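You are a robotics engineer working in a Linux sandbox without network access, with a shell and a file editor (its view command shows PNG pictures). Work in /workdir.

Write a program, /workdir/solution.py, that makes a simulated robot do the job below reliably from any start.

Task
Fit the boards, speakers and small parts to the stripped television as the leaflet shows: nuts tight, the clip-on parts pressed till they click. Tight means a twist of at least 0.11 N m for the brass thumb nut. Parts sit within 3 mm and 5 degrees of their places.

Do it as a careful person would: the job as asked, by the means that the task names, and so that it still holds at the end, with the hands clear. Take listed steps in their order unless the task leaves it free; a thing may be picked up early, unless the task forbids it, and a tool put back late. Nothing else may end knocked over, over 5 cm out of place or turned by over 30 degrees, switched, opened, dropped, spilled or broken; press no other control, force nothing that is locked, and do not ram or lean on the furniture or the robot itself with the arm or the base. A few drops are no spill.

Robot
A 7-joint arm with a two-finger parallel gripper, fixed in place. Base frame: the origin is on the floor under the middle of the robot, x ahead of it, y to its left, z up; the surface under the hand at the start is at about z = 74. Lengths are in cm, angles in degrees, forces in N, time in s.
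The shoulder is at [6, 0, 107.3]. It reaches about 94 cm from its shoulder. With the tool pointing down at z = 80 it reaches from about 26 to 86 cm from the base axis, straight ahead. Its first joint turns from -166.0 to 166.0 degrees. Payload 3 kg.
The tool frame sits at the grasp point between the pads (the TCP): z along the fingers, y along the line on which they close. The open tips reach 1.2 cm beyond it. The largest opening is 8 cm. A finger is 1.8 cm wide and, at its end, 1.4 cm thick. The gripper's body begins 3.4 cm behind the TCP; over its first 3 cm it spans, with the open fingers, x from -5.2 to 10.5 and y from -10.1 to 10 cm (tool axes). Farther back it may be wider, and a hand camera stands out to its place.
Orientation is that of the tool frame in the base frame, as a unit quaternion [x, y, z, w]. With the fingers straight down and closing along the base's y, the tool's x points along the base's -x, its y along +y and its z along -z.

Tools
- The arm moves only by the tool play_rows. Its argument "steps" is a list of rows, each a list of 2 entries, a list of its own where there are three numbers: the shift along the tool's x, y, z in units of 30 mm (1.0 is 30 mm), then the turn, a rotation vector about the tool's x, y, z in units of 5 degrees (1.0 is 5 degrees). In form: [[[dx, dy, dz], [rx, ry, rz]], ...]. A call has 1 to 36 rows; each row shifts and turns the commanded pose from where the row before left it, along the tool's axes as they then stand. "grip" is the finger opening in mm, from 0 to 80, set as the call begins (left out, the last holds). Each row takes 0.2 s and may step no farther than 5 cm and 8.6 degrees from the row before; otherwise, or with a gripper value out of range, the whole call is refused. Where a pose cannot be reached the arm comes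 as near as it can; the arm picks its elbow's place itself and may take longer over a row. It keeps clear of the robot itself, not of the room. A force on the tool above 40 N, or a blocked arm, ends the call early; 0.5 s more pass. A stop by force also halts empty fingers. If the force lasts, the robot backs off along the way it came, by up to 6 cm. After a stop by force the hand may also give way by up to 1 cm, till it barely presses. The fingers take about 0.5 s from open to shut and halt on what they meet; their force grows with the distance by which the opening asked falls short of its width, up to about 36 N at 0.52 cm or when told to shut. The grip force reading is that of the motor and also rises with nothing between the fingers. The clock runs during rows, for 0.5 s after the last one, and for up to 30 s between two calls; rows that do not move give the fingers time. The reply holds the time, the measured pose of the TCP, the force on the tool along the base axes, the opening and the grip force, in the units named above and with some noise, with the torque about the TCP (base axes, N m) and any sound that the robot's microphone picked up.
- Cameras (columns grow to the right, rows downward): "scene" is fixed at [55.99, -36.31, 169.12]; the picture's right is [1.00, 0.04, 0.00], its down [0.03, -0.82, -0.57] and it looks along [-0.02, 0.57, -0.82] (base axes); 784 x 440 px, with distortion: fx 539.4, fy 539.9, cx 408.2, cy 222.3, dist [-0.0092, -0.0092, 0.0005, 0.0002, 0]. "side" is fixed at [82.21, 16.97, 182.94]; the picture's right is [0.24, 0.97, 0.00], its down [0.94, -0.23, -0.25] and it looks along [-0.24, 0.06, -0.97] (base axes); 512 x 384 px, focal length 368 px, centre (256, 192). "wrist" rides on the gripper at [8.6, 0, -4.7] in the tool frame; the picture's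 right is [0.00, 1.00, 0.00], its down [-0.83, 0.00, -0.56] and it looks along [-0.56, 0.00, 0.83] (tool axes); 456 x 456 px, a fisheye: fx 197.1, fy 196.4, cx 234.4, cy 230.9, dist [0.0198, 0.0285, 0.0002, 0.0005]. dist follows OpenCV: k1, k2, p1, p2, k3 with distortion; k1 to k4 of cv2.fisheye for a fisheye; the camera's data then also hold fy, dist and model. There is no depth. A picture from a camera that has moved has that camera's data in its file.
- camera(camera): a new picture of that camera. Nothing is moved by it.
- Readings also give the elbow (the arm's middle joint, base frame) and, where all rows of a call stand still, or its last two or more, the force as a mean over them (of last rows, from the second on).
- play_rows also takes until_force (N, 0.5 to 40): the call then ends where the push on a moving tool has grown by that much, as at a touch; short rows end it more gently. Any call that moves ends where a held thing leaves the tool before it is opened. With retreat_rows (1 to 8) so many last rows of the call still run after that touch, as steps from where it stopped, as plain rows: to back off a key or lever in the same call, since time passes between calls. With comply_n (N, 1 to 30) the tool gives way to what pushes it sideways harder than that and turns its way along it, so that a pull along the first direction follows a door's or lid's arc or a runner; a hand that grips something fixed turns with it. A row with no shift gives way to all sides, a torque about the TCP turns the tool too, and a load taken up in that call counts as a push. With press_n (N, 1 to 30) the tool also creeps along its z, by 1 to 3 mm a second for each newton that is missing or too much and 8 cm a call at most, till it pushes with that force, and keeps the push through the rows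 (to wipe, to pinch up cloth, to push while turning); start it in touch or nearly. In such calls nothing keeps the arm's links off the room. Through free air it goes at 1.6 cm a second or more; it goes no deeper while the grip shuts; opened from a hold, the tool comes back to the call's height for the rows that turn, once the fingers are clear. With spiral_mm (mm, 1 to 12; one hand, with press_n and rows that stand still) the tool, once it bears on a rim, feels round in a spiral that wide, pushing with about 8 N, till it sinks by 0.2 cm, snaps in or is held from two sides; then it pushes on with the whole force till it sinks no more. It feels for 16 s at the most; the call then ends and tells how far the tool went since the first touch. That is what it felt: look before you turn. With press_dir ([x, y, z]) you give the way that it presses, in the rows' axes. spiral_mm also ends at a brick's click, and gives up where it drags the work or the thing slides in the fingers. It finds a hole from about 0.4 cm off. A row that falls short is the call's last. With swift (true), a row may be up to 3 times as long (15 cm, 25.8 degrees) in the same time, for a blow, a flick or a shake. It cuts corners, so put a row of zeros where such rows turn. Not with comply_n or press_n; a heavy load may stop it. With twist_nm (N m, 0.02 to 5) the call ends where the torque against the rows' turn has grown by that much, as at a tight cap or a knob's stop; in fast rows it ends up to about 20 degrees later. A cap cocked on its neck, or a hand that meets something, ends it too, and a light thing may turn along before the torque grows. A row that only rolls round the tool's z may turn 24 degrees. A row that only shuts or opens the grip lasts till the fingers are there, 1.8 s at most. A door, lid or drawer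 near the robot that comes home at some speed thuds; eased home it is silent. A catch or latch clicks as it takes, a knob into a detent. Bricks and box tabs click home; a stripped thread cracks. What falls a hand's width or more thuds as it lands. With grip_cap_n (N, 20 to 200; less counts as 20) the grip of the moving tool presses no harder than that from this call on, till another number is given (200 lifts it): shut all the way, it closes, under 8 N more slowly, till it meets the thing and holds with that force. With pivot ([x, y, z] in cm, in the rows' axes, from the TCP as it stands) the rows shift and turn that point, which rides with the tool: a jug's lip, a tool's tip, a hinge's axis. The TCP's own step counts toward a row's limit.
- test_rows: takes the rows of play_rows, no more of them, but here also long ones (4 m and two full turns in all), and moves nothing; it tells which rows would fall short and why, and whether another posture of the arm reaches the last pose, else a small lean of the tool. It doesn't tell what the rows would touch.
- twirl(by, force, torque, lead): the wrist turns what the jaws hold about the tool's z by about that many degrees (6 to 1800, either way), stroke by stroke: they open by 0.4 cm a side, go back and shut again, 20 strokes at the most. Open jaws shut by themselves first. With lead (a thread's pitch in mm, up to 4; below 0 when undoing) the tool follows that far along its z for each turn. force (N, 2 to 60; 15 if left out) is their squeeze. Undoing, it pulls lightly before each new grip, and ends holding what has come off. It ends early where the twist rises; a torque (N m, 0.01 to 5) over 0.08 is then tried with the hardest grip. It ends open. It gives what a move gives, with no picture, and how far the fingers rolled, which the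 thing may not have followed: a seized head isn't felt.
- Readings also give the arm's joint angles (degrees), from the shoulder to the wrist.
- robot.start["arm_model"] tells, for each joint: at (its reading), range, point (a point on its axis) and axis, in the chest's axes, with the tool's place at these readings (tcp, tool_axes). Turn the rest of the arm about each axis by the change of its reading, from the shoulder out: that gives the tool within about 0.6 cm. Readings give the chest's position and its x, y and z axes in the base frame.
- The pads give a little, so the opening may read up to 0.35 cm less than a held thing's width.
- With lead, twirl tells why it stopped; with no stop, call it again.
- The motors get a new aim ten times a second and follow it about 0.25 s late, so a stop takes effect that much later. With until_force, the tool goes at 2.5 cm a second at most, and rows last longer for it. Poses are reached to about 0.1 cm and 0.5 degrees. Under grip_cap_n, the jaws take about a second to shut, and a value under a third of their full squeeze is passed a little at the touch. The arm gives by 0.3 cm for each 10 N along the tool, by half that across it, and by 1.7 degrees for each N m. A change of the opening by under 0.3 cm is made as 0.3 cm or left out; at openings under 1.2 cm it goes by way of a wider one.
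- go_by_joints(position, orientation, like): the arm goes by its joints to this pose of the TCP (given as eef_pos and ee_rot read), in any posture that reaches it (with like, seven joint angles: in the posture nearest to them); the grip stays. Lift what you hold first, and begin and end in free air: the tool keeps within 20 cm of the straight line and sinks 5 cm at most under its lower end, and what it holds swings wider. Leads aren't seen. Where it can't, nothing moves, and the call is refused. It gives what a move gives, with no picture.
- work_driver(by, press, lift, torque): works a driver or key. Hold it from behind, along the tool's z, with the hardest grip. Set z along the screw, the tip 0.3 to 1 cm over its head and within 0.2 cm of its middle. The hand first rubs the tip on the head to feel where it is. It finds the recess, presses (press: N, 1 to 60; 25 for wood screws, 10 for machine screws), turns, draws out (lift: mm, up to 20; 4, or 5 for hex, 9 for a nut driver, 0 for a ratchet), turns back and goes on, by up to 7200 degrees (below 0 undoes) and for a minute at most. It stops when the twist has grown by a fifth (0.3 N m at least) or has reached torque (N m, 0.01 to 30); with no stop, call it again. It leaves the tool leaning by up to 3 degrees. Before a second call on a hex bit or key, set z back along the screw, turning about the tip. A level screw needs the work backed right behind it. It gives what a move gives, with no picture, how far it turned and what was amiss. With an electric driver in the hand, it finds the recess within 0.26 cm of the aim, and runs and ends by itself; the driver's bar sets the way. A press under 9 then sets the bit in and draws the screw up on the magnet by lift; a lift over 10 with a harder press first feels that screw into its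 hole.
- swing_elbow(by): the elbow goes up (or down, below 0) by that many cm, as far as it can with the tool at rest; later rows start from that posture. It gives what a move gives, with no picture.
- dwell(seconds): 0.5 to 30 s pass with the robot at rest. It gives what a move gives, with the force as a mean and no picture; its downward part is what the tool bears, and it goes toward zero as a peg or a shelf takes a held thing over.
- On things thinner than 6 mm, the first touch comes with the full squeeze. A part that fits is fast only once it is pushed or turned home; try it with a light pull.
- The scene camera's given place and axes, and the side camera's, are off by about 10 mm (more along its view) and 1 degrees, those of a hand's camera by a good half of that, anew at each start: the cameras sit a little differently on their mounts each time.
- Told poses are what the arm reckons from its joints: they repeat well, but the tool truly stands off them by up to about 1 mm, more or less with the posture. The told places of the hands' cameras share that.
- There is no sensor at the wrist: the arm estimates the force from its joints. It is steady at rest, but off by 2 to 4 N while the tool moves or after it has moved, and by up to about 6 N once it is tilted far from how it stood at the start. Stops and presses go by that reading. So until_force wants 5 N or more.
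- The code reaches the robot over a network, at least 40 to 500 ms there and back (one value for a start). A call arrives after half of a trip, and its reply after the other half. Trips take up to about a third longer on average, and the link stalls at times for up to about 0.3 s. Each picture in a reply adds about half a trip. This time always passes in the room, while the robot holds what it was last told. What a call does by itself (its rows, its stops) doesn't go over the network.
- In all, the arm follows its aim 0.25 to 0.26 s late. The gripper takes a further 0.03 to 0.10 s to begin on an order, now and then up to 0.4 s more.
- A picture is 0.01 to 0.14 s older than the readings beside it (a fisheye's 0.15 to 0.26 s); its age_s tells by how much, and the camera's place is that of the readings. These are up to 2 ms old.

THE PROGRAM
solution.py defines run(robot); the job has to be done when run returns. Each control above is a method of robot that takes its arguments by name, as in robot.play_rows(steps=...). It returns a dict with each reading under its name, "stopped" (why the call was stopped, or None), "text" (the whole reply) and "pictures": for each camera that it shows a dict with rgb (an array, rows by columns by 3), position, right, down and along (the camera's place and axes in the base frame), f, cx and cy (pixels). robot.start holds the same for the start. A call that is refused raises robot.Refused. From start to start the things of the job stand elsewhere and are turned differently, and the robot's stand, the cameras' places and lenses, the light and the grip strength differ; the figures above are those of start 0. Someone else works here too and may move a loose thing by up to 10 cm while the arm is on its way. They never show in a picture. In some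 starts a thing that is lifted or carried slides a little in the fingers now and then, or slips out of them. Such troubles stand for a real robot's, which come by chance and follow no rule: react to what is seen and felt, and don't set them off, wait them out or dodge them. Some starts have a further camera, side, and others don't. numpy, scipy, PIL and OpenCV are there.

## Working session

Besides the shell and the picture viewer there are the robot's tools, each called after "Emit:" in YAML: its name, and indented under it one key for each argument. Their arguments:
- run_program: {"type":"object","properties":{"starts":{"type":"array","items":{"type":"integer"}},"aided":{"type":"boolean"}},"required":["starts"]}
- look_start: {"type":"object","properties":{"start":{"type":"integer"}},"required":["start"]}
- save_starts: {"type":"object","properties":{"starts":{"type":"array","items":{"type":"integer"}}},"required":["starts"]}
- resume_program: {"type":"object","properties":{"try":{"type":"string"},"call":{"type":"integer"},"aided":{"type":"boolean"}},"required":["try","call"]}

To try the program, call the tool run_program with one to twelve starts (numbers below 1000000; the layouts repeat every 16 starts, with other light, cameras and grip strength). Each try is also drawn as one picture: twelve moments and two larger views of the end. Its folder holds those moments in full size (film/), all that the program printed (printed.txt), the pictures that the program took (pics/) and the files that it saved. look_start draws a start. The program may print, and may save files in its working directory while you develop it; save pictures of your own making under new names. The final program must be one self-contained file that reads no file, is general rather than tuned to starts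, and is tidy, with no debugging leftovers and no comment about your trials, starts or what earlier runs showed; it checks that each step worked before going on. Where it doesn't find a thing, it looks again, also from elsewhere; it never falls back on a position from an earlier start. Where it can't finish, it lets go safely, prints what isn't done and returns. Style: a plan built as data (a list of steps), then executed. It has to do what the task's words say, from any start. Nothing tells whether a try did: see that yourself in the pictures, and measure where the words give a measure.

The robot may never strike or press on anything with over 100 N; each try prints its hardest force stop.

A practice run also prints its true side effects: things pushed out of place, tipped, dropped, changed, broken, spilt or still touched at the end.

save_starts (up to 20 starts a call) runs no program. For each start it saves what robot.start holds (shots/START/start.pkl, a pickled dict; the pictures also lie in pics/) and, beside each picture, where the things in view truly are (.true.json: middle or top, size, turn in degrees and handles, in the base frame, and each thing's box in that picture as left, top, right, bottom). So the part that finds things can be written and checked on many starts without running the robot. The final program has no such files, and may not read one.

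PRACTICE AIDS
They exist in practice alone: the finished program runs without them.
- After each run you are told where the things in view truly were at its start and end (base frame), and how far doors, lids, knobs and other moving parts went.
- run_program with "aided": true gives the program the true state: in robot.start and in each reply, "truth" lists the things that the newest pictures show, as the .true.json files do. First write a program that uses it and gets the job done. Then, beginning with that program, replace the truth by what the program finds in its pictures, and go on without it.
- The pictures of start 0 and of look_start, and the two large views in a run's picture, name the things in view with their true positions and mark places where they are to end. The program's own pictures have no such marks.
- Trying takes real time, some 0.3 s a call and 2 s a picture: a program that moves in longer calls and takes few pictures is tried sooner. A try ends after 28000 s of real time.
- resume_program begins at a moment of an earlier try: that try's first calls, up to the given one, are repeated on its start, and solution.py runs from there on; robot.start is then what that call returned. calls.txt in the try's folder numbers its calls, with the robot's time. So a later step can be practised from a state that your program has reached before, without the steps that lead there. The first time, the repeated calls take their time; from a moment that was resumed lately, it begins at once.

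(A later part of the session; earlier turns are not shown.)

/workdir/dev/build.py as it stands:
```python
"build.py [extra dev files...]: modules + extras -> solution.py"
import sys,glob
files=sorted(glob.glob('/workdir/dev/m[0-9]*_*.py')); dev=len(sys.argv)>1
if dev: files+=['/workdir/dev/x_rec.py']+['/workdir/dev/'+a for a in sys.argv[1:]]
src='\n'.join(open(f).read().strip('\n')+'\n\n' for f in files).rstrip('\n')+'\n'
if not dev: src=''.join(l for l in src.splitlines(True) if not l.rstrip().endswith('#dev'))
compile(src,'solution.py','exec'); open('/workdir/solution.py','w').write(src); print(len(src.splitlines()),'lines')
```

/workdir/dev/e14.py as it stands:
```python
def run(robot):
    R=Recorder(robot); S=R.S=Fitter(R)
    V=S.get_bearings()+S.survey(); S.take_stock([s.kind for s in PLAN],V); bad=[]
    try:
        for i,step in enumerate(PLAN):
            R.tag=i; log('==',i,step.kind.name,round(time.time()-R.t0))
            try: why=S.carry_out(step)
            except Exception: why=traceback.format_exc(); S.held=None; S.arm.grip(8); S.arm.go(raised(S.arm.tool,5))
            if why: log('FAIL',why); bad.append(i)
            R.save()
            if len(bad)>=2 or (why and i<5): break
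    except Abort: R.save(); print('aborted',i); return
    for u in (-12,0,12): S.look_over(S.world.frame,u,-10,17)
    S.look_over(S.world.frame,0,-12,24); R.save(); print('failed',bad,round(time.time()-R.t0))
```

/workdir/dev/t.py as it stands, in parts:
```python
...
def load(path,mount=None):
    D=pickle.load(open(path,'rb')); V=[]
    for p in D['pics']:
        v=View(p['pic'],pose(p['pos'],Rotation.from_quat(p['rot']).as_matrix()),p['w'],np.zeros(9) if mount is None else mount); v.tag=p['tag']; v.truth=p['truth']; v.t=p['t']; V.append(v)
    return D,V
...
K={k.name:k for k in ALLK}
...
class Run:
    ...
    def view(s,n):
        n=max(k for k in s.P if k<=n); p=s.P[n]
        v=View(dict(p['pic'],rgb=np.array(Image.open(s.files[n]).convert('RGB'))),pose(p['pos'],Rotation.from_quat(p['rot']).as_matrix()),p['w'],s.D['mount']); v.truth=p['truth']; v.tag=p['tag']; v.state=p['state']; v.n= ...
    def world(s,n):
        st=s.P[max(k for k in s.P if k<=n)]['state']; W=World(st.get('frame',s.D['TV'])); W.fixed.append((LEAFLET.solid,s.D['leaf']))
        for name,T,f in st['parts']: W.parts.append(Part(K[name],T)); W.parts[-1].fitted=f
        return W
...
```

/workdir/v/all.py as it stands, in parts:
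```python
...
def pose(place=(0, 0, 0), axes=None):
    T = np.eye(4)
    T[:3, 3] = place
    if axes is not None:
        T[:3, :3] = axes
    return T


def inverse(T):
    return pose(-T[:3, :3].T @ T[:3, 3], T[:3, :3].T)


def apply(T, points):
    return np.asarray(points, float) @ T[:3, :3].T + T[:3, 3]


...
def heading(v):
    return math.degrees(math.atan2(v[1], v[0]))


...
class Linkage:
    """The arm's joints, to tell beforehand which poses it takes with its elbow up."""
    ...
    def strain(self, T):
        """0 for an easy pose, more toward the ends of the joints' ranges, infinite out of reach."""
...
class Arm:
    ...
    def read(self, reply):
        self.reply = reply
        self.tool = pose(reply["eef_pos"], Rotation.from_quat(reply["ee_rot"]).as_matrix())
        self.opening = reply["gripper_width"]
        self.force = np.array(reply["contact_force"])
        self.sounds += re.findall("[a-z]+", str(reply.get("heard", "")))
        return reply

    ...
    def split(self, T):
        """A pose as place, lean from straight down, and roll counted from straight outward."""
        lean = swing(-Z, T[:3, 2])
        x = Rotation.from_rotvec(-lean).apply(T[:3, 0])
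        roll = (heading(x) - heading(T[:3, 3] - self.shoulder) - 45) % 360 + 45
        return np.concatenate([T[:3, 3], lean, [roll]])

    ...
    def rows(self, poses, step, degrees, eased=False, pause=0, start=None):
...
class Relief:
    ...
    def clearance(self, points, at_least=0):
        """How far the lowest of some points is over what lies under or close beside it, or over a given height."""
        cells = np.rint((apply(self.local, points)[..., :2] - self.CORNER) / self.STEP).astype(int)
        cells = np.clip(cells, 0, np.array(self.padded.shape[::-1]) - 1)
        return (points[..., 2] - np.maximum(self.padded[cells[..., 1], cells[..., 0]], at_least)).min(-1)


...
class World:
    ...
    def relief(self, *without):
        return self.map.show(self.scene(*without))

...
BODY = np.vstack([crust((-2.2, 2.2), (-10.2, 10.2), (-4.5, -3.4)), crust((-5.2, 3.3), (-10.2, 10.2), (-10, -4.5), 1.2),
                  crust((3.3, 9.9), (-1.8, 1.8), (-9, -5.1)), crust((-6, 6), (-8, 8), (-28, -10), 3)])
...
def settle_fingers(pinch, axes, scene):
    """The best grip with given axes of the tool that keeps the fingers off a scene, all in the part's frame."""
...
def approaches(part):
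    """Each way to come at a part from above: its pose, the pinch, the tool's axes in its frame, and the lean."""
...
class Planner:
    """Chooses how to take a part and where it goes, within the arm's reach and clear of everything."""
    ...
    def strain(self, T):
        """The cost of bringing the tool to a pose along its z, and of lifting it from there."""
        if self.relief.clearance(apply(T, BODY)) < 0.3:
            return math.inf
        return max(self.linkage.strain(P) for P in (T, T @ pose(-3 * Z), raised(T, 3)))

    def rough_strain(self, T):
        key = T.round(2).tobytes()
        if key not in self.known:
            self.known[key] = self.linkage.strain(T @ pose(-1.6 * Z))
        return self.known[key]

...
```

View /workdir/v/a.png

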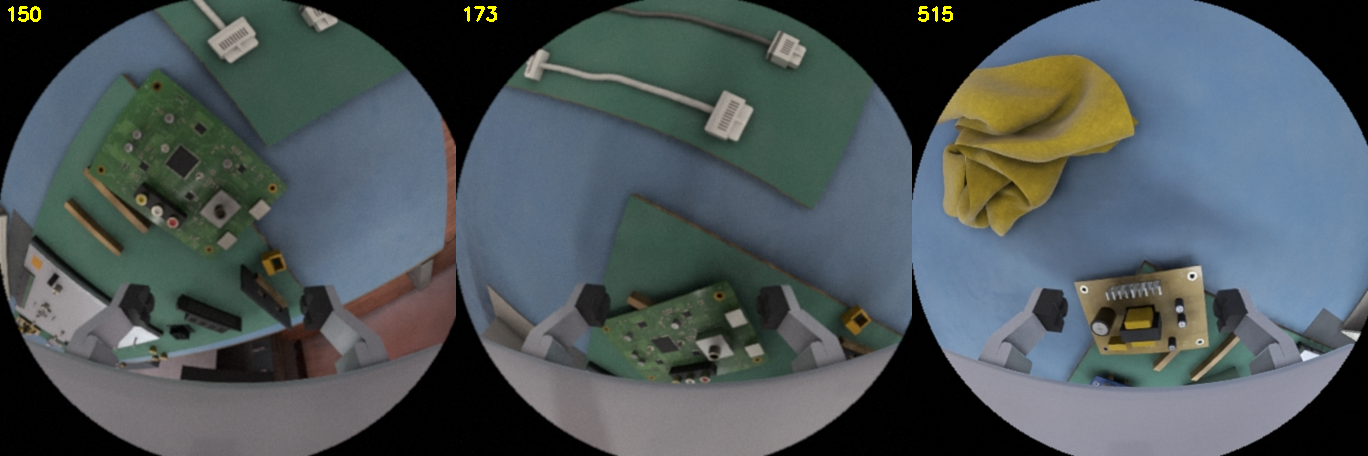

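```bash
cd /workdir/dev; export OMP_NUM_THREADS=1 OPENBLAS_NUM_THREADS=1; python lg.py 020_start0 18 18 'identify|trouble|FAIL|pick' | cut -c1-130 | head -8;  python lg.py 020_start4 8 8 | grep -v " tv " | cut -c1-130 | head -40
cat > dp.py <<'E'
"dp.py run call kind : why no way"
exec(open('/workdir/dev/t.py').read())
np.set_printoptions(precision=2,suppress=True)
R=Run(sys.argv[1]); W=R.world(int(sys.argv[2])); L=Linkage(pickle.load(open(f"/workdir/shots/{int(sys.argv[1].split('start')[1])%16}/start.pkl",'rb')))
tool=R.view(int(sys.argv[2])).tool
p=min([p for p in W.parts if p.kind is K[sys.argv[3]] and not p.fitted and p.T is not None],key=lambda p:np.linalg.norm(p.centre-tool[:3,3]))
print('at',apply(inverse(W.frame),p.centre),'r',np.linalg.norm((p.centre-L.shoulder)[:2]).round(),'axes',(W.frame[:3,:3].T@p.T[:3,:3]).T.ravel(), 'outward',round(heading(p.centre-L.shoulder)-heading(W.frame[:3,0])))
P=Planner(W,L,p); rows=collections.defaultdict(list)
for T,pinch,axes,lean in approaches(p):
    A=T@pose(pinch.mid,axes); s=P.rough_strain(A)
    if s<9:
        scene=[(solid,inverse(T)@Q) for solid,Q in P.scene+[(p.kind.solid,T)]]; g=settle_fingers(pinch,axes,scene)
        rows[('XYZ'[pinch.axis.argmax()],round(pinch.width,1),round(heading(A[:3,1])))].append(f"{lean}:"+('fing' if not g else 'body' if P.relief.clearance(apply(T@g.G,BODY))<.3 else f"{g.cost:.1f}+{P.strain(T@g.G):.1f}"))
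for k,v in list(rows.items())[:12]: print(k,*v)
E
python dp.py 020_start5 545 'supply board'; python dp.py 020_start5 769 'cable saddle'
```

```text
# 020_start0
715 1962 == 18 cable saddle 3794
721 1975 identify cable saddle .99/0.45/0.34 t86
721 1975 trouble there is no way to take the cable saddle 8.0
728 1989 identify cable saddle 1.00/0.47/0.34 t82
728 1989 trouble there is no way to take the cable saddle 8.0
735 2002 identify cable saddle .98/0.43/0.36 t86
735 2002 trouble there is no way to take the cable saddle 8.0
# 020_start4
430 1262 == 8 thumb nut 2339
436 1276 identify thumb nut .92/0.37/0.23 t90/90 e[.1 -.1 .]
438 1283 pick axZ o2.2 G[1.4 0 .7] sl90 tilt0 c5.11 share .32 moved [-.01 0 .01]
442 1290 shut 1.33 for 1.4 [.01 -.01 -.03 .2 .2 -.2] 40.3
445 1301 set down -.09 [-.1 -.8 .7]
446 1302 open [-.1 -.7 .4] []
453 1315 identify thumb nut .97/0.36/0.26 t89/90 e[-.1 -.1 .]
455 1321 pick axY o2.4 G[1. 0 1.6] sl40 tilt49 c0.88 share .43 moved [-.02 -.03 .]
458 1325 blocked .6800033923560068 [2.2 -1.1 1.3]
459 1326 trouble the fingers met something on their way to the thumb nut 2.46
466 1339 identify thumb nut .99/0.43/0.26 t90/90 e[-.1 -.1 .1]
468 1345 pick axY o2.4 G[.9 0 1.6] sl40 tilt50 c0.87 share .40 moved [.05 -.03 .01]
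471 1350 blocked .8154504379644085 [-.1 -.5 2.7]
472 1351 trouble the fingers met something on their way to the thumb nut 2.38
479 1364 identify thumb nut 1.00/0.46/0.32 t91/90 e[-.1 -.1 .]
481 1370 pick axY o2.4 G[1. 0 1.6] sl40 tilt51 c0.95 share .44 moved [-.01 0 .]
484 1375 blocked 1.0869571037159111 [-.2 -.5 2.8]
485 1376 trouble the fingers met something on their way to the thumb nut 2.4
492 1388 identify thumb nut .98/0.43/0.29 t91/90 e[-.1 -.1 .]
494 1394 pick axY o2.4 G[1. 0 1.6] sl40 tilt51 c0.91 share .41 moved [.02 -.02 .01]
497 1399 blocked .879934939541592 [1.5 -.6 3.7]
498 1400 trouble the fingers met something on their way to the thumb nut 2.42
505 1413 identify thumb nut .96/0.42/0.20 t90/90 e[-.1 -.1 .]
507 1419 pick axY o2.4 G[1. 0 1.6] sl40 tilt50 c0.87 share .42 moved [.01 -.01 .01]
510 1424 blocked .7773833920778414 [1.8 -.3 2.]
511 1425 trouble the fingers met something on their way to the thumb nut 2.4
518 1437 identify thumb nut .98/0.42/0.24 t90/90 e[-.1 -.1 .1]
520 1443 pick axY o2.4 G[.9 0 1.6] sl40 tilt50 c0.87 share .40 moved [-.02 -.01 .01]
522 1447 blocked .9295158765114283 [2.9 -.8 1.9]
523 1448 trouble the fingers met something on their way to the thumb nut 2.37
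524 1449 FAIL the fingers met something on their way to the thumb nut
at [-42.46   8.61   0.03] r 80.0 axes [ 0.74  0.66  0.11 -0.65  0.75 -0.1  -0.14  0.    0.99] outward 120
at [23.86 10.03 -0.97] r 76.0 axes [-0.64 -0.77 -0.01 -0.   -0.01  1.   -0.77  0.64  0.  ] outward 70
('X', np.float64(2.2), 5) 0:body 12:body 22:body 33:body 41:body 46:body 50:body 0:body 12:body 22:body 33:body 41:body 46:body 50:body
('X', np.float64(2.2), -175) 0:body 12:body -12:body 22:body -22:body -28:body -33:body -38:body -43:body 0:body 12:body -12:body 22:body -22:body -28:body -33:body -38:body -43:body
('Z', np.float64(1.9), -85) 0:body 12:body 22:body 33:body 0:body 12:body 22:body 33:body
('Z', np.float64(1.9), 95) 0:body -12:body -22:body -28:body -33:body -38:body 0:body -12:body -22:body -28:body -33:body -38:body
```

```bash
cd /workdir/dev; wc -l m*.py e14.py x_rec.py build.py; cat m0_core.py m1_arm.py m1b_stuff.py
```

```text
   150 m0_core.py
   154 m1_arm.py
    46 m1b_stuff.py
   243 m2_solid.py
    32 m2b_models.py
    11 m2c_parts.py
    42 m3_find.py
   111 m3b_search.py
   141 m3c_parts.py
   175 m4_world.py
   218 m5_hand.py
   153 m6_eyes.py
    73 m7_find.py
   141 m8_handle.py
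   219 m9_fit.py
    14 e14.py
    42 x_rec.py
     7 build.py
  1972 total
"""Refit the stripped television as its leaflet shows.

Everything is found with the wrist camera by fitting simple solid models to its pictures.
Lengths are in cm and poses are 4 x 4 matrices in the robot's base frame unless said otherwise.
"""
import collections
import functools
import itertools
import math
import re

import cv2
import numpy as np
from scipy.ndimage import distance_transform_edt
from scipy.spatial.transform import Rotation

X, Y, Z = np.eye(3)


class Trouble(Exception):
    """A step did not come off; the message says how."""


# ---------------------------------------------------------------- geometry

def unit(v):
    v = np.asarray(v, float)
    return v / (np.linalg.norm(v, axis=-1, keepdims=True) + 1e-12)


def turn(axis, degrees):
    return Rotation.from_rotvec(np.asarray(axis, float) * math.radians(degrees)).as_matrix()


def pose(place=(0, 0, 0), axes=None):
    T = np.eye(4)
    T[:3, 3] = place
    if axes is not None:
        T[:3, :3] = axes
    return T


def inverse(T):
    return pose(-T[:3, :3].T @ T[:3, 3], T[:3, :3].T)


def apply(T, points):
    return np.asarray(points, float) @ T[:3, :3].T + T[:3, 3]


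def shifted(T, by):
    return pose(T[:3, 3] + by, T[:3, :3])


def raised(T, by):
    return shifted(T, Z * by)


def twist(six):
    """The pose for a shift and a rotation vector."""
    return pose(six[:3], Rotation.from_rotvec(six[3:6]).as_matrix())


def gap(A, B):
    """Distance and angle (degrees) between two poses."""
    cosine = (np.trace(A[:3, :3].T @ B[:3, :3]) - 1) / 2
    return np.linalg.norm(A[:3, 3] - B[:3, 3]), math.degrees(math.acos(np.clip(cosine, -1, 1)))


def angle(a, b):
    return math.degrees(math.acos(np.clip(unit(a) @ unit(b), -1, 1)))


def swing(a, b):
    """The smallest rotation that takes direction a to direction b, as a rotation vector."""
    return unit(np.cross(a, b)) * math.radians(angle(a, b))


def heading(v):
    return math.degrees(math.atan2(v[1], v[0]))


def downward(yaw):
    """Axes of the tool pointing down with its x (the camera's side) along a heading."""
    return turn(Z, yaw) @ np.diag([1.0, -1.0, -1.0])


# ---------------------------------------------------------------- pictures

class View:
    """A picture of the wrist camera. `told` is its told pose, `tool` the TCP's pose then."""

    def __init__(self, picture, tool, opening, mount):
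        self.rgb = np.asarray(picture["rgb"])
        u, _, vt = np.linalg.svd(np.array([picture[k] for k in ("right", "down", "along")]).T)
        self.told = pose(apply(tool, CAMERA), u @ vt)
        self.tool, self.opening = tool, opening
        self.focal = np.array([picture["f"], picture.get("fy", picture["f"])])
        self.centre = np.array([picture["cx"], picture["cy"]])
        self.bend = [float(k) for k in picture["dist"][:4]]
        self.correct(mount)

    def correct(self, mount):
        """Apply the calibration: shift and turn of the camera, scale and shift of its picture."""
        self.T = self.told @ twist(mount)
        self.eye = self.T[:3, 3]
        self.f = self.focal * (1 + mount[6])
        self.c = self.centre + mount[7:9]
        self.bundle = None

    def stretch(self, theta):
        t2, k = theta * theta, self.bend
        return 1 + t2 * (k[0] + t2 * (k[1] + t2 * (k[2] + t2 * k[3])))

    def pixel(self, q):
        """Column and row of points that are given in the camera's frame."""
        r = np.hypot(q[..., 0], q[..., 1]) + 1e-9
        theta = np.minimum(np.arctan2(r, q[..., 2]), 1.5)
        scale = theta * self.stretch(theta) / r
        return [q[..., k] * scale * float(self.f[k]) + float(self.c[k]) for k in (0, 1)]

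    def project(self, points):
        return np.stack(self.pixel((points - self.eye) @ self.T[:3, :3]), -1)

    def rays(self, pixels):
        m = (np.asarray(pixels, float) - self.c) / self.f
        bent = np.hypot(m[..., 0], m[..., 1]) + 1e-9
        theta = bent
        for _ in range(10):
            theta = bent / self.stretch(theta)
        q = np.concatenate([m * (np.sin(theta) / bent)[..., None], np.cos(theta)[..., None]], -1)
        return q @ self.T[:3, :3].T


def sample(image, pixels):
    """Bilinear lookup of an image at an array of pixel positions."""
    flat = np.asarray(pixels, np.float32).reshape(-1, 2)
    count, width = len(flat), 512
    padded = np.zeros((count // width + 1, width, 2), np.float32)
    padded.reshape(-1, 2)[:count] = flat
    out = cv2.remap(image, padded, None, cv2.INTER_LINEAR)
    return out.reshape(-1, *image.shape[2:])[:count].reshape(*pixels.shape[:-1], *image.shape[2:])


def plane_grid(T, x0, x1, y0, y1, step):
    """Points of a regular grid on the xy plane of T; rows run along y."""
    xs, ys = np.meshgrid(np.arange(x0, x1, step), np.arange(y0, y1, step))
    return apply(T, np.stack([xs, ys, np.zeros_like(xs)], -1))


# ---------------------------------------------------------------- the arm

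STILL = [[0, 0, 0], [0, 0, 0]]
CAMERA = np.array([8.6, 0, -4.7])   # in the tool's frame


class Linkage:
    """The arm's joints, to tell beforehand which poses it takes with its elbow up."""

    def __init__(self, start):
        model, chest = start["arm_model"], np.array(start["chest position"])
        self.readings, self.limits = np.radians(model["at"]), np.radians(model["range"])
        self.points, self.axes = np.array(model["point"]) + chest, unit(model["axis"])
        self.tool = pose(model["tcp"] + chest, np.array(model["tool_axes"]).T)
        self.shoulder = self.points[1]

    def forward(self, joints):
        """The tool's pose, and a point on each joint's axis and its direction."""
        spins = Rotation.from_rotvec(self.axes * (joints - self.readings)[:, None]).as_matrix()
        T, points, axes = np.eye(4), np.empty((7, 3)), np.empty((7, 3))
        for k, (point, spin) in enumerate(zip(self.points, spins)):
            points[k], axes[k] = apply(T, point), T[:3, :3] @ self.axes[k]
            T = T @ pose(point - spin @ point, spin)
        return T @ self.tool, points, axes

    def solve(self, T):
        """Joint angles in degrees for a pose, or None."""
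        outward = heading(T[:3, 3] - 15 * T[:3, 2] - self.shoulder)
        roll = (heading(T[:3, 0] * 2 + np.cross(T[:3, 1], -Z)) - outward - 45) % 360 + 45
        joints = np.radians([outward, 45, 0, 90, 0, 45, 180 - roll])
        for _ in range(25):
            now, points, axes = self.forward(joints)
            spin = cv2.Rodrigues(T[:3, :3] @ now[:3, :3].T)[0].ravel()
            miss = np.concatenate([(T[:3, 3] - now[:3, 3]) / 30, spin, [-joints[2]]])
            if abs(miss).max() < 0.002:
                return np.degrees(joints)
            J = np.vstack([np.cross(axes, now[:3, 3] - points).T / 30, axes.T, np.eye(7)[2]])
            change = np.linalg.solve(J.T @ J + 1e-4 * np.eye(7), J.T @ miss)
            joints = np.clip(joints + change / max(1, 2 * abs(change).max()), *self.limits.T)
        return None

    def strain(self, T):
        """0 for an easy pose, more toward the ends of the joints' ranges, infinite out of reach."""
        joints = self.solve(T) if np.linalg.norm(T[:3, 3] - 21 * T[:3, 2] - self.shoulder) < 83 else None
        if joints is None:
            return math.inf
        spare = np.minimum(joints - np.degrees(self.limits[:, 0]), np.degrees(self.limits[:, 1]) - joints)
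        near_end = max(np.max(1 - spare / (20, 8, 20, 12, 20, 25, 30)), (50 - joints[3]) / 15, 0)
        bent_wrist = abs(math.sin(math.radians(joints[4]))) * max(1 - abs(joints[5]) / 50, 0)
        return math.inf if spare[6] < 8 or abs(joints[4]) > 95 else near_end + 2 * bent_wrist


class Arm:
    """Moves the tool through poses and keeps the latest readings."""

    def __init__(self, robot):
        self.robot = robot
        self.linkage = Linkage(robot.start)
        self.shoulder = self.linkage.shoulder
        self.mount = np.zeros(9)
        self.sounds = []
        self.read(robot.start)

    def read(self, reply):
        self.reply = reply
        self.tool = pose(reply["eef_pos"], Rotation.from_quat(reply["ee_rot"]).as_matrix())
        self.opening = reply["gripper_width"]
        self.force = np.array(reply["contact_force"])
        self.sounds += re.findall("[a-z]+", str(reply.get("heard", "")))
        return reply

    @property
    def clicked(self):
        """Whether a clip has been heard to go home, and not to come out again, since the sounds were cleared."""
        return [sound for sound in self.sounds if sound in ("snap", "pop")][-1:] == ["snap"]

    def split(self, T):
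        """A pose as place, lean from straight down, and roll counted from straight outward."""
        lean = swing(-Z, T[:3, 2])
        x = Rotation.from_rotvec(-lean).apply(T[:3, 0])
        roll = (heading(x) - heading(T[:3, 3] - self.shoulder) - 45) % 360 + 45
        return np.concatenate([T[:3, 3], lean, [roll]])

    def join(self, s):
        yaw = s[6] + heading(s[:3] - self.shoulder)
        return pose(s[:3], Rotation.from_rotvec(s[3:6]).as_matrix() @ downward(yaw))

    def between(self, A, B, step, degrees, eased=False):
        """Poses along the straight way from A to B, rolling the way that joint 7 allows."""
        a, b = self.split(A), self.split(B)
        if gap(A, B)[1] < 25:
            b[6] = a[6] + (b[6] - a[6] + 180) % 360 - 180
        ends = [self.join(a + (b - a) * t) for t in np.linspace(0, 1, 5)]
        swept = 4 * max(gap(P, Q)[1] for P, Q in zip(ends, ends[1:]))
        count = max(gap(A, B)[0] / step, swept / degrees) * (1.5 if eased else 1)
        shares = np.linspace(0, 1, max(1, math.ceil(count)) + 1)[1:]
        if eased:
            shares = shares * shares * (3 - 2 * shares)
        states = a + (b - a) * shares[:, None]
        out = np.vstack([a, b, states])[:, :2] - self.shoulder[:2]
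        radii = np.linalg.norm(out, axis=1)
        states[:, :2] += (unit(out) * np.maximum(min(*radii[:2], 36) - radii, 0)[:, None])[2:]
        return [self.join(state) for state in states]

    def rows(self, poses, step, degrees, eased=False, pause=0, start=None):
        rows, last = [], self.tool if start is None else start
        for goal in poses:
            rows += [STILL] * (pause if rows else 0)
            for T in self.between(last, goal, step, degrees, eased):
                D = inverse(last) @ T
                spin = Rotation.from_matrix(D[:3, :3]).as_rotvec(degrees=True)
                rows.append([(D[:3, 3] / 3).tolist(), (spin / 5).tolist()])
                last = T
        return rows

    def play(self, rows, **options):
        """Play any number of rows; False if they were stopped."""
        for at in range(0, len(rows), 36):
            if self.read(self.robot.play_rows(steps=rows[at:at + 36], **options))["stopped"]:
                return False
        return True

    def go(self, *poses, step=4.5, degrees=8.0, eased=False, rest=0, **options):
        """Move through poses; False if the move was stopped or fell short."""
        done = self.play(self.rows(poses, step, degrees, eased, pause=1) + [STILL] * rest, **options)
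        distance, off = gap(self.tool, poses[-1])
        return done and distance < 0.8 and off < 3

    def grip(self, opening):
        return self.play([STILL] * 4, grip=round(10 * float(opening), 1))

    def press(self, force, **options):
        """Push straight down."""
        return self.play([STILL] * 10, press_n=force, press_dir=(-self.tool[2, :3]).tolist(), **options)

    def roll(self, to, pace, **options):
        """Turn the tool about its z till joint 7 reads some angle; a greater one is clockwise from behind."""
        degrees = to - self.reply["joint angles"][6]
        count = max(math.ceil(abs(degrees) / pace), 1)
        return self.play([[[0, 0, 0], [0, 0, degrees / 5 / count]]] * count, **options)

    def lift_elbow(self):
        """Bring the elbow back up if it has wandered aside."""
        joints = self.linkage.solve(self.tool)
        if joints is not None:
            sunk = self.linkage.forward(np.radians(joints))[1][3, 2] - self.reply["elbow"][2]
            if sunk > 5:
                self.read(self.robot.swing_elbow(by=sunk - 1))

    def look(self):
        picture = self.robot.camera(camera="wrist")["pictures"]["wrist"]
        return View(picture, self.tool.copy(), self.opening, self.mount)


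# ---------------------------------------------------------------- colours

# stuff: usual colour where it faces up, spread of its log brightness and of its hue, whether it mirrors
LOOKS = {
    "mat": ((75, 110, 98), 0.22, 0.035, False), "table": ((107, 133, 156), 0.25, 0.04, False),
    "steel": ((152, 159, 165), 0.27, 0.035, False), "metal": ((135, 137, 135), 0.3, 0.04, True),
    "black": ((13, 14, 15), 0.38, 0.06, False), "charcoal": ((49, 51, 51), 0.25, 0.04, False),
    "grey": ((78, 82, 84), 0.22, 0.04, False), "white": ((185, 187, 177), 0.25, 0.04, False),
    "brass": ((172, 143, 62), 0.38, 0.06, True), "yellow": ((160, 128, 38), 0.3, 0.06, False),
    "orange": ((155, 115, 38), 0.25, 0.06, False), "red": ((78, 46, 47), 0.27, 0.05, False),
    "green": ((74, 104, 74), 0.23, 0.05, False), "blue": ((44, 72, 116), 0.23, 0.06, False),
    "tan": ((147, 131, 85), 0.22, 0.045, False), "wood": ((125, 108, 72), 0.35, 0.06, False),
    "hole": ((35, 38, 35), 0.5, 0.12, False), "label": ((170, 177, 184), 0.4, 0.04, False),
    "paper": ((200, 198, 178), 0.35, 0.05, False), "unknown": ((90, 90, 90), 0.8, 0.3, False),
}
STUFFS = list(LOOKS)
UNKNOWN = STUFFS.index("unknown")
COLOURS, BRIGHTNESS_SPREAD, HUE_SPREAD, MIRRORS = (np.array(column) for column in zip(*LOOKS.values()))
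PLAIN = ~MIRRORS & (BRIGHTNESS_SPREAD < 0.39)


def log_colour(rgb):
    return np.log(np.asarray(rgb, np.float32) + 10)


def shades(colours):
    """Log colours as brightness and as hue, which is a complex number."""
    r, g, b = np.moveaxis(colours, -1, 0)
    return (r + g + b) / 3, (r - b) * 0.707 + (2 * g - r - b) * 0.408j


def likeness(shade, usual, spread, tint):
    """Log likelihood of shades about a usual one, whose hue may be stronger or paler; a stray one gets 0."""
    strength = abs(usual[1]) + 1e-6
    off = (shade[1] - usual[1]) * (np.conj(usual[1]) + 1e-6) / strength
    along = tint + 0.2 * strength
    misfit = ((shade[0] - usual[0]) / spread) ** 2 + (off.real / along) ** 2 + (off.imag / tint) ** 2
    return np.maximum(-misfit / 2 - np.log(spread * tint * along), 0)


def looks_like(shade, stuff, flank):
    """The likeness to stuffs that face up or, darker, aside."""
    brightness, hue = (a[stuff] for a in shades(log_colour(COLOURS)))
    spread, tint = (a.astype(np.float32)[stuff] for a in (BRIGHTNESS_SPREAD, HUE_SPREAD))
    flank = np.asarray(flank, np.float32)
    return likeness(shade, (brightness - 0.4 * flank, hue), spread + 0.08 * flank, tint + 0.025 * flank)
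```

```bash
cd /workdir/dev; cat m2_solid.py m2b_models.py m2c_parts.py
```

```text
# ---------------------------------------------------------------- solid models

def box(stuff, xs, ys, zs):
    return stuff, np.array([xs, ys, zs], float).T, -1


def block(stuff, x, y, length, width, zs):
    return box(stuff, (x - length / 2, x + length / 2), (y - width / 2, y + width / 2), zs)


def post(stuff, x, y, diameter, zs):
    return stuff, block(stuff, x, y, diameter, diameter, zs)[1], 2


def boss(stuff, x, z, diameter, ys):
    return stuff, np.array([(x - diameter / 2, x + diameter / 2), ys, (z - diameter / 2, z + diameter / 2)]).T, 1


class Solid:
    """A union of boxes and cylinders, each of one stuff."""

    def __init__(self, pieces):
        self.pieces = pieces
        self.stuff = np.array([STUFFS.index(p[0]) for p in pieces])
        ends = np.array([p[1] for p in pieces])
        self.mid, self.half = ends.mean(1), abs(ends[:, 1] - ends[:, 0]) / 2
        self.axis = np.array([p[2] for p in pieces])
        self.round = (self.axis[:, None] >= 0) & (self.axis[:, None] != np.arange(3))
        self.low, self.high = (self.mid - self.half).min(0), (self.mid + self.half).max(0)
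        self.centre, self.radius = (self.low + self.high) / 2, np.linalg.norm(self.high - self.low) / 2

    def cast(self, eye, rays):
        """Depth, stuff and surface normal where each ray first meets the solid."""
        depth, stuff, normal = np.full(len(rays), np.inf), np.full(len(rays), -1), np.zeros(rays.shape)
        rays = np.where(abs(rays) < 1e-9, 1e-9, rays)
        offsets = self.mid - eye
        near = (offsets ** 2).sum(1)[:, None] - (offsets @ rays.T) ** 2 <= (self.half ** 2).sum(1)[:, None]
        for k in np.flatnonzero(near.any(1)):
            some = np.flatnonzero(near[k])
            start, way, curved = -offsets[k] / self.half[k], rays[some] / self.half[k], self.round[k]
            middle, spread = -start / way, 1 / abs(way)
            if curved.any():
                a, b = (way[:, curved] ** 2).sum(1), way[:, curved] @ start[curved]
                root = b * b - a * ((start[curved] ** 2).sum() - 1)
                middle[:, curved] = (-b / a)[:, None]
                spread[:, curved] = (np.sign(root) * np.sqrt(abs(root)) / a)[:, None]
            enter = (middle - spread).max(1)
            hit = (enter < (middle + spread).min(1)) & (enter > 0) & (enter < depth[some])
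            face = (middle - spread).argmax(1)[hit]
            spot = start + way[hit] * enter[hit, None]
            facing = np.where(curved[face][:, None], curved, np.eye(3)[face])
            depth[some[hit]], stuff[some[hit]], normal[some[hit]] = enter[hit], self.stuff[k], unit(spot * facing)
        return depth, stuff, normal

    def distance(self, points):
        """Signed distance of each point from the solid."""
        q = abs(points[:, None] - self.mid)
        radial = np.sqrt((q * q * self.round).sum(-1, keepdims=True))
        q = np.where(self.round, radial, q) - self.half
        outside = np.sqrt((np.maximum(q, 0) ** 2 / (1 + self.round)).sum(-1))
        return (outside + np.minimum(q.max(-1), 0)).min(1)

    def top(self, points):
        """Height of the solid's upper side over each point's x and y; -inf beside it."""
        over = (abs(points[..., None, :2] - self.mid[:, :2]) <= self.half[:, :2]).all(-1)
        return np.where(over, self.mid[:, 2] + self.half[:, 2], -np.inf).max(-1)

    def edges(self, eye, spacing):
        """Points along the edges and outlines that face the eye, their directions and pieces."""
        found = []
        for k, (mid, half, axis) in enumerate(zip(self.mid, self.half, self.axis)):
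            seen = (eye - mid) / half
            lines = []
            if axis < 0:
                for a in range(3):
                    b, c = (a + 1) % 3, (a + 2) % 3
                    for sb, sc in itertools.product((-1, 1), repeat=2):
                        if max(sb * seen[b], sc * seen[c]) > 1:
                            lines.append((a, sb * np.eye(3)[b] + sc * np.eye(3)[c]))
            else:
                b, c = np.eye(3)[(axis + 1) % 3], np.eye(3)[(axis + 2) % 3]
                t = np.linspace(0, 2 * np.pi, max(10, int(6.3 * (half @ b) / spacing)), endpoint=False)[:, None]
                ring = np.cos(t) * b + np.sin(t) * c
                for side in (-1, 1):
                    shown = (ring @ seen > 1) | (side * seen[axis] > 1)
                    found.append((k, ring[shown] + side * np.eye(3)[axis], (np.cos(t) * c - np.sin(t) * b)[shown]))
                far = math.hypot(seen @ b, seen @ c)
                for side in (-1, 1) if far > 1 else ():
                    at = math.atan2(seen @ c, seen @ b) + side * math.acos(1 / far)
                    lines.append((axis, math.cos(at) * b + math.sin(at) * c))
            for a, base in lines:
                count = int(2 * half[a] / spacing + 0.3)
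                steps = (np.arange(count)[:, None] * 2 + 1) / max(count, 1) - 1
                found.append((k, base + steps * np.eye(3)[a], np.tile(np.eye(3)[a], (count, 1))))
        piece = np.concatenate([np.full(len(f[1]), f[0]) for f in found])
        points = self.mid[piece] + self.half[piece] * np.concatenate([f[1] for f in found])
        return points, np.concatenate([f[2] for f in found]), piece


def cast_scene(scene, eye, rays):
    """Depth, stuff, normal and index of the thing met, for a list of (solid, pose)."""
    depth, normal = np.full(len(rays), np.inf), np.zeros(rays.shape)
    stuff, thing = np.full((2, len(rays)), -1)
    for index, (solid, T) in enumerate(scene):
        offset = apply(T, solid.centre) - eye
        some = np.flatnonzero(offset @ offset - (rays @ offset) ** 2 <= solid.radius ** 2)
        if len(some):
            d, s, n = solid.cast(apply(inverse(T), eye), rays[some] @ T[:3, :3])
            first = d < depth[some]
            some = some[first]
            depth[some], stuff[some], normal[some], thing[some] = d[first], s[first], n[first] @ T[:3, :3].T, index
    return depth, stuff, normal, thing


class Bundle:
    """A fixed grid of rays from one eye that remembers where they met each posed solid."""

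    def __init__(self, eye, rays):
        self.eye, self.shape, self.rays, self.known = eye, rays.shape[:2], rays.reshape(-1, 3), {}

    def cast(self, scene):
        """Depth, stuff and whether the surface faces aside, for each ray."""
        count = len(self.rays)
        depth, stuff, flank = np.full(count, np.inf), np.full(count, UNKNOWN), np.ones(count, bool)
        if len(self.known) > 3 * len(scene):
            self.known.clear()
        for solid, T in scene:
            key = solid.mid.tobytes(), T.tobytes()
                away, made_of, normal, _ = cast_scene([(solid, T)], self.eye, self.rays)
                met = np.flatnonzero(made_of >= 0)
                self.known[key] = met, away[met], made_of[met], normal[met, 2] < 0.5
            met, away, made_of, aside = self.known[key]
            first = away < depth[met]
            depth[met[first]], stuff[met[first]], flank[met[first]] = away[first], made_of[first], aside[first]
        return [a.reshape(self.shape) for a in (depth, stuff, flank)]


def hand_in_view(opening):
    """What the hand hides from its camera, a little oversize, in the tool's frame."""
    pieces = [box("unknown", (-3, 3), (-10.5, 10.5), (-10, -3.3))]
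    for side in (-1, 1):
        y = side * opening / 2
        pieces += [box("unknown", (-0.98, 0.98), (y - side * 0.03, y + side * 1.1), (-1.1, 0.95)),
                   box("unknown", (-1.15, 1.15), (y + side * 0.1, y + side * 2.7), (-3.4, -0.6))]
    return Solid(pieces)


# ---------------------------------------------------------------- fitting models to edges

def in_picture(view, pixels):
    return (np.linalg.norm(pixels - view.c, axis=-1) < 226) & (abs(pixels - 227.5) < 222).all(-1)


class Marks:
    """Where the edges of a posed solid are found in one view, within `reach` pixels of the model's."""

    def __init__(self, view, solid, T, others, reach, spacing=2.5):
        self.view = view
        eye = apply(inverse(T), view.eye)
        distance = max(solid.distance(eye[None])[0], 4) + 1
        points, ways, piece = solid.edges(eye, spacing * distance / view.f[0])
        world = apply(T, points)
        pixels = view.project(world)
        along = view.project(world + 0.01 * ways @ T[:3, :3].T) - pixels
        span = np.linalg.norm(world - view.eye, axis=1)
        keep = in_picture(view, pixels) & (np.linalg.norm(along, axis=1) > 0.003 * view.f[0] / span)
        points, piece, pixels, along, span = (a[keep] for a in (points, piece, pixels, unit(along), span))
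        across = along[:, ::-1] * (1, -1)
        scene = [(solid, T), (hand_in_view(view.opening), view.tool)] + others
        offsets = np.array([-2.6, -0.8, -0.03, 0.03, 0.8, 2.6])[:, None, None]
        met = cast_scene(scene, view.eye, view.rays(pixels + across * offsets).reshape(-1, 3))
        depth, stuff, normal, thing = (a.reshape(6, len(pixels), *a.shape[1:]) for a in met)
        stuff = np.where(stuff < 0, UNKNOWN, stuff)
        keep = (abs(depth[2:4] - span) < 0.012 * span).any(0) & (depth[2:4].min(0) > 0.988 * span) & (thing != 1).all(0)
        crease = ((normal[1] * normal[4]).sum(1) < 0.5) & (stuff == stuff[0]).all(0) & (thing == 0).all(0)
        keep &= (stuff[1] != stuff[4]) | (thing[1] != thing[4]) | crease
        self.points, self.piece, pixels, along, self.across = (a[keep] for a in (points, piece, pixels, along, across))
        self.search(pixels, along, stuff[1, keep], stuff[4, keep], reach)

    def search(self, pixels, along, before, after, reach):
        steps = np.arange(-reach - 1, reach + 1.01, 0.5)
        spots = pixels[:, None] + self.across[:, None] * steps[:, None]
        image = self.view.rgb.astype(np.float32)
        colour = sum(sample(image, spots + along[:, None] * s) for s in (-1, 0, 1)) / 3
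        slope = (colour[:, 2:] - colour[:, :-2]) / (colour.mean((1, 2), keepdims=True) * 0.6 + 30)
        expected = np.log(COLOURS[after] / COLOURS[before])
        known = (np.linalg.norm(expected, axis=1) > 0.5) & PLAIN[before] & PLAIN[after]
        signed = (slope * unit(COLOURS[after] - COLOURS[before])[:, None]).sum(-1)
        strength = np.where(known[:, None], np.maximum(signed, 0), np.linalg.norm(slope, axis=-1))
        left, middle, right = strength[:, :-2], strength[:, 1:-1], strength[:, 2:]
        offsets = steps[2:-2]
        merit = (middle >= left) * (middle > right) * np.sqrt(middle) * np.exp(-0.6 * (offsets / reach) ** 2)
        best = np.arange(len(pixels)), merit.argmax(1)
        peak = np.where(merit[best] > 0, middle[best], 0)
        fine = (left[best] - right[best]) / np.minimum(left[best] + right[best] - 2 * middle[best], -1e-6) / 4
        self.pixels, self.offset = pixels, offsets[best[1]] + np.clip(fine, -0.25, 0.25)
        self.target = (pixels * self.across).sum(1) + self.offset
        self.weight = np.clip((peak - 0.04) / 0.2, 0, 1) * np.where(known, 1, 0.6)

    def errors(self, T):
        return (self.view.project(apply(T, self.points)) * self.across).sum(1) - self.target


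def adjust(errors, weights, x, spread, tolerance):
    """Robust least squares for x, held toward zero by `spread`; gives x and its covariance."""
    e = errors(x)
    J = np.stack([(errors(x + d) - e) / d.sum() for d in np.diag(spread * 1e-3)], 1) * spread
    start = x = x / spread
    for _ in range(8):
        now = e + J @ (x - start)
        w = 4 * weights / (1 + (now / tolerance) ** 2) ** 2
        H = J.T @ (J * w[:, None]) + np.eye(len(x))
        x = x - np.linalg.solve(H, J.T @ (w * now) + x)
    return x * spread, np.linalg.inv(H) * np.outer(spread, spread)


class Fit:
    """A pose fitted to edges, with how many edge points were sought and how many were found in their places."""

    def __init__(self, T, found, sought):
        self.T, self.found, self.sought, self.share = T, found, sought + 10, found / (sought + 10)


def fit(views, solid, T, others, spread, reaches=(4, 2, 2), about=None):
    """Refine a pose by the edges in some views.

    `spread` says how far it may shift along and turn about (degrees) the axes of `about`, by default its middle.
    """
    spread = np.concatenate([spread[:3], np.radians(spread[3:])])
    about, x = T @ pose(solid.centre) if about is None else about, np.zeros(6)

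    def posed(x):
        return about @ twist(x) @ inverse(about) @ T

    def errors(x):
        return np.concatenate([m.errors(posed(x)) for m in marks])

    for reach in reaches:
        marks = [Marks(view, solid, posed(x), others, reach) for view in views]
        weights = np.concatenate([m.weight for m in marks])
        x = adjust(errors, weights, x, spread, reach / 3.3)[0]
    return Fit(posed(x), weights @ np.exp(-(errors(x) / 0.8) ** 2), len(weights))
# ---------------------------------------------------------------- the chassis and the bench

BOTH = (-1, 1)


def corners(x, y, dx, dy):
    return [(x + a * dx, y + b * dy) for b in (1, -1) for a in BOTH]


def pocket(stuff, x, y, length, width, height, walled=0.67, wall=0.25):
    """Four low walls with open corners round a place for a part of the given size."""
    length, width = length + 0.08, width + 0.08
    return ([block(stuff, x, y + s * (width + wall) / 2, length * walled, wall, (0, height)) for s in BOTH]
            + [block(stuff, x + s * (length + wall) / 2, y, wall, width * walled, (0, height)) for s in BOTH])


STUDS = corners(10, 1.4, 6, 4)
CHASSIS = Solid(
    [block("steel", 0, -0.03, 41.2, 24.66, (-0.3, 0)), block("black", 0, -0.03, 41.4, 24.7, (-1.6, -0.3)),
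     block("orange", 17.22, 10.33, 3.35, 1.73, (-0.1, 0.02)), block("label", 10.5, -6.4, 6.2, 2.7, (-0.1, 0.02)),
     box("green", (-12.63, 12.63), (9.74, 10.9), (-0.1, 0.03)), box("charcoal", (-13.3, 13.3), (10.9, 13.5), (-0.1, 0.05))]
    + pocket("black", 0, -10.6, 4.2, 1.6, 0.65) + pocket("black", -17, -5.5, 2.8, 1.8, 0.65)
    + pocket("metal", -7, -5.8, 2.2, 1.2, 0.4) + pocket("metal", -0.5, -4, 2.2, 1.2, 0.4)
    + pocket("metal", -2, 5.2, 7, 4.8, 0.5, walled=0.52)
    + [block("metal", -2 + s * 2.2, 5.2, 0.8, 2.4, (0, 0.4)) for s in BOTH]
    + [post("metal", -2 + s * 2.2, 5.2, 0.26, (0.4, 0.9)) for s in BOTH]
    + [post("metal", x, y, 0.36, (0, 1.9)) for x, y in STUDS]
    + [post("metal", 12 * a + 3.85 * b, -10.4, 0.36, (0, 1.65)) for a in BOTH for b in BOTH]
    + [post("white", x, y, d, zs) for x, y in corners(-12.8, 2.2, 4.8, 3.6)
       for d, zs in ((0.9, (0, 0.92)), (0.3, (0.92, 1.65)))]
    + [block("black", 18.6, 1.4 + s * 5.68, 0.97, 0.28, (0, 1.73)) for s in BOTH]
    + [block("black", x, y, 0.23, 0.92, (0, 1.73)) for x, y in corners(18.6, 1.4, 0.37, 5.36)])
TABLE_TOP, MAT_TOP = -2.43, -1.63
BENCH = Solid(
    [box("table", (-85, 67), (-24.15, 50), (-5, TABLE_TOP)), box("wood", (-85, 67), (-24.6, -24.15), (-5, TABLE_TOP)),
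     block("grey", 0, -21.2, 40, 1.2, (-2.5, TABLE_TOP + 0.01))]
    + [block(stuff, *outline, zs) for outline in ((0, -3.6, 90, 34), (58.4, 19, 17.2, 34.6))
       for stuff, zs in (("mat", (MAT_TOP - 0.05, MAT_TOP)), ("wood", (TABLE_TOP, MAT_TOP - 0.05)))]
    + [block("wood", x, 6.6, 0.8, 7.8, (MAT_TOP, MAT_TOP + 1)) for x in (-37.6, -32.4, 31.9, 37.1)]
    + [block("wood", x, -3.4, 0.6, 3, (MAT_TOP, MAT_TOP + 1)) for x in (-40.9, -39.1)]
    + [block("wood", x, -12.05, 0.5, 7, (MAT_TOP, MAT_TOP + 0.9)) for x in (41.05, 42.1)]
    + [box("unknown", (x - 1.5, x + 1.5), (y, 34), (MAT_TOP, -0.9)) for x, y in ((52.5, 8), (58.3, 6.7), (63.8, 4))])
ON_RAILS = [(x, y, MAT_TOP + 1) for x in (-35, 34.5) for y in (4.6, 6.6)]   # where a large board can lie
```

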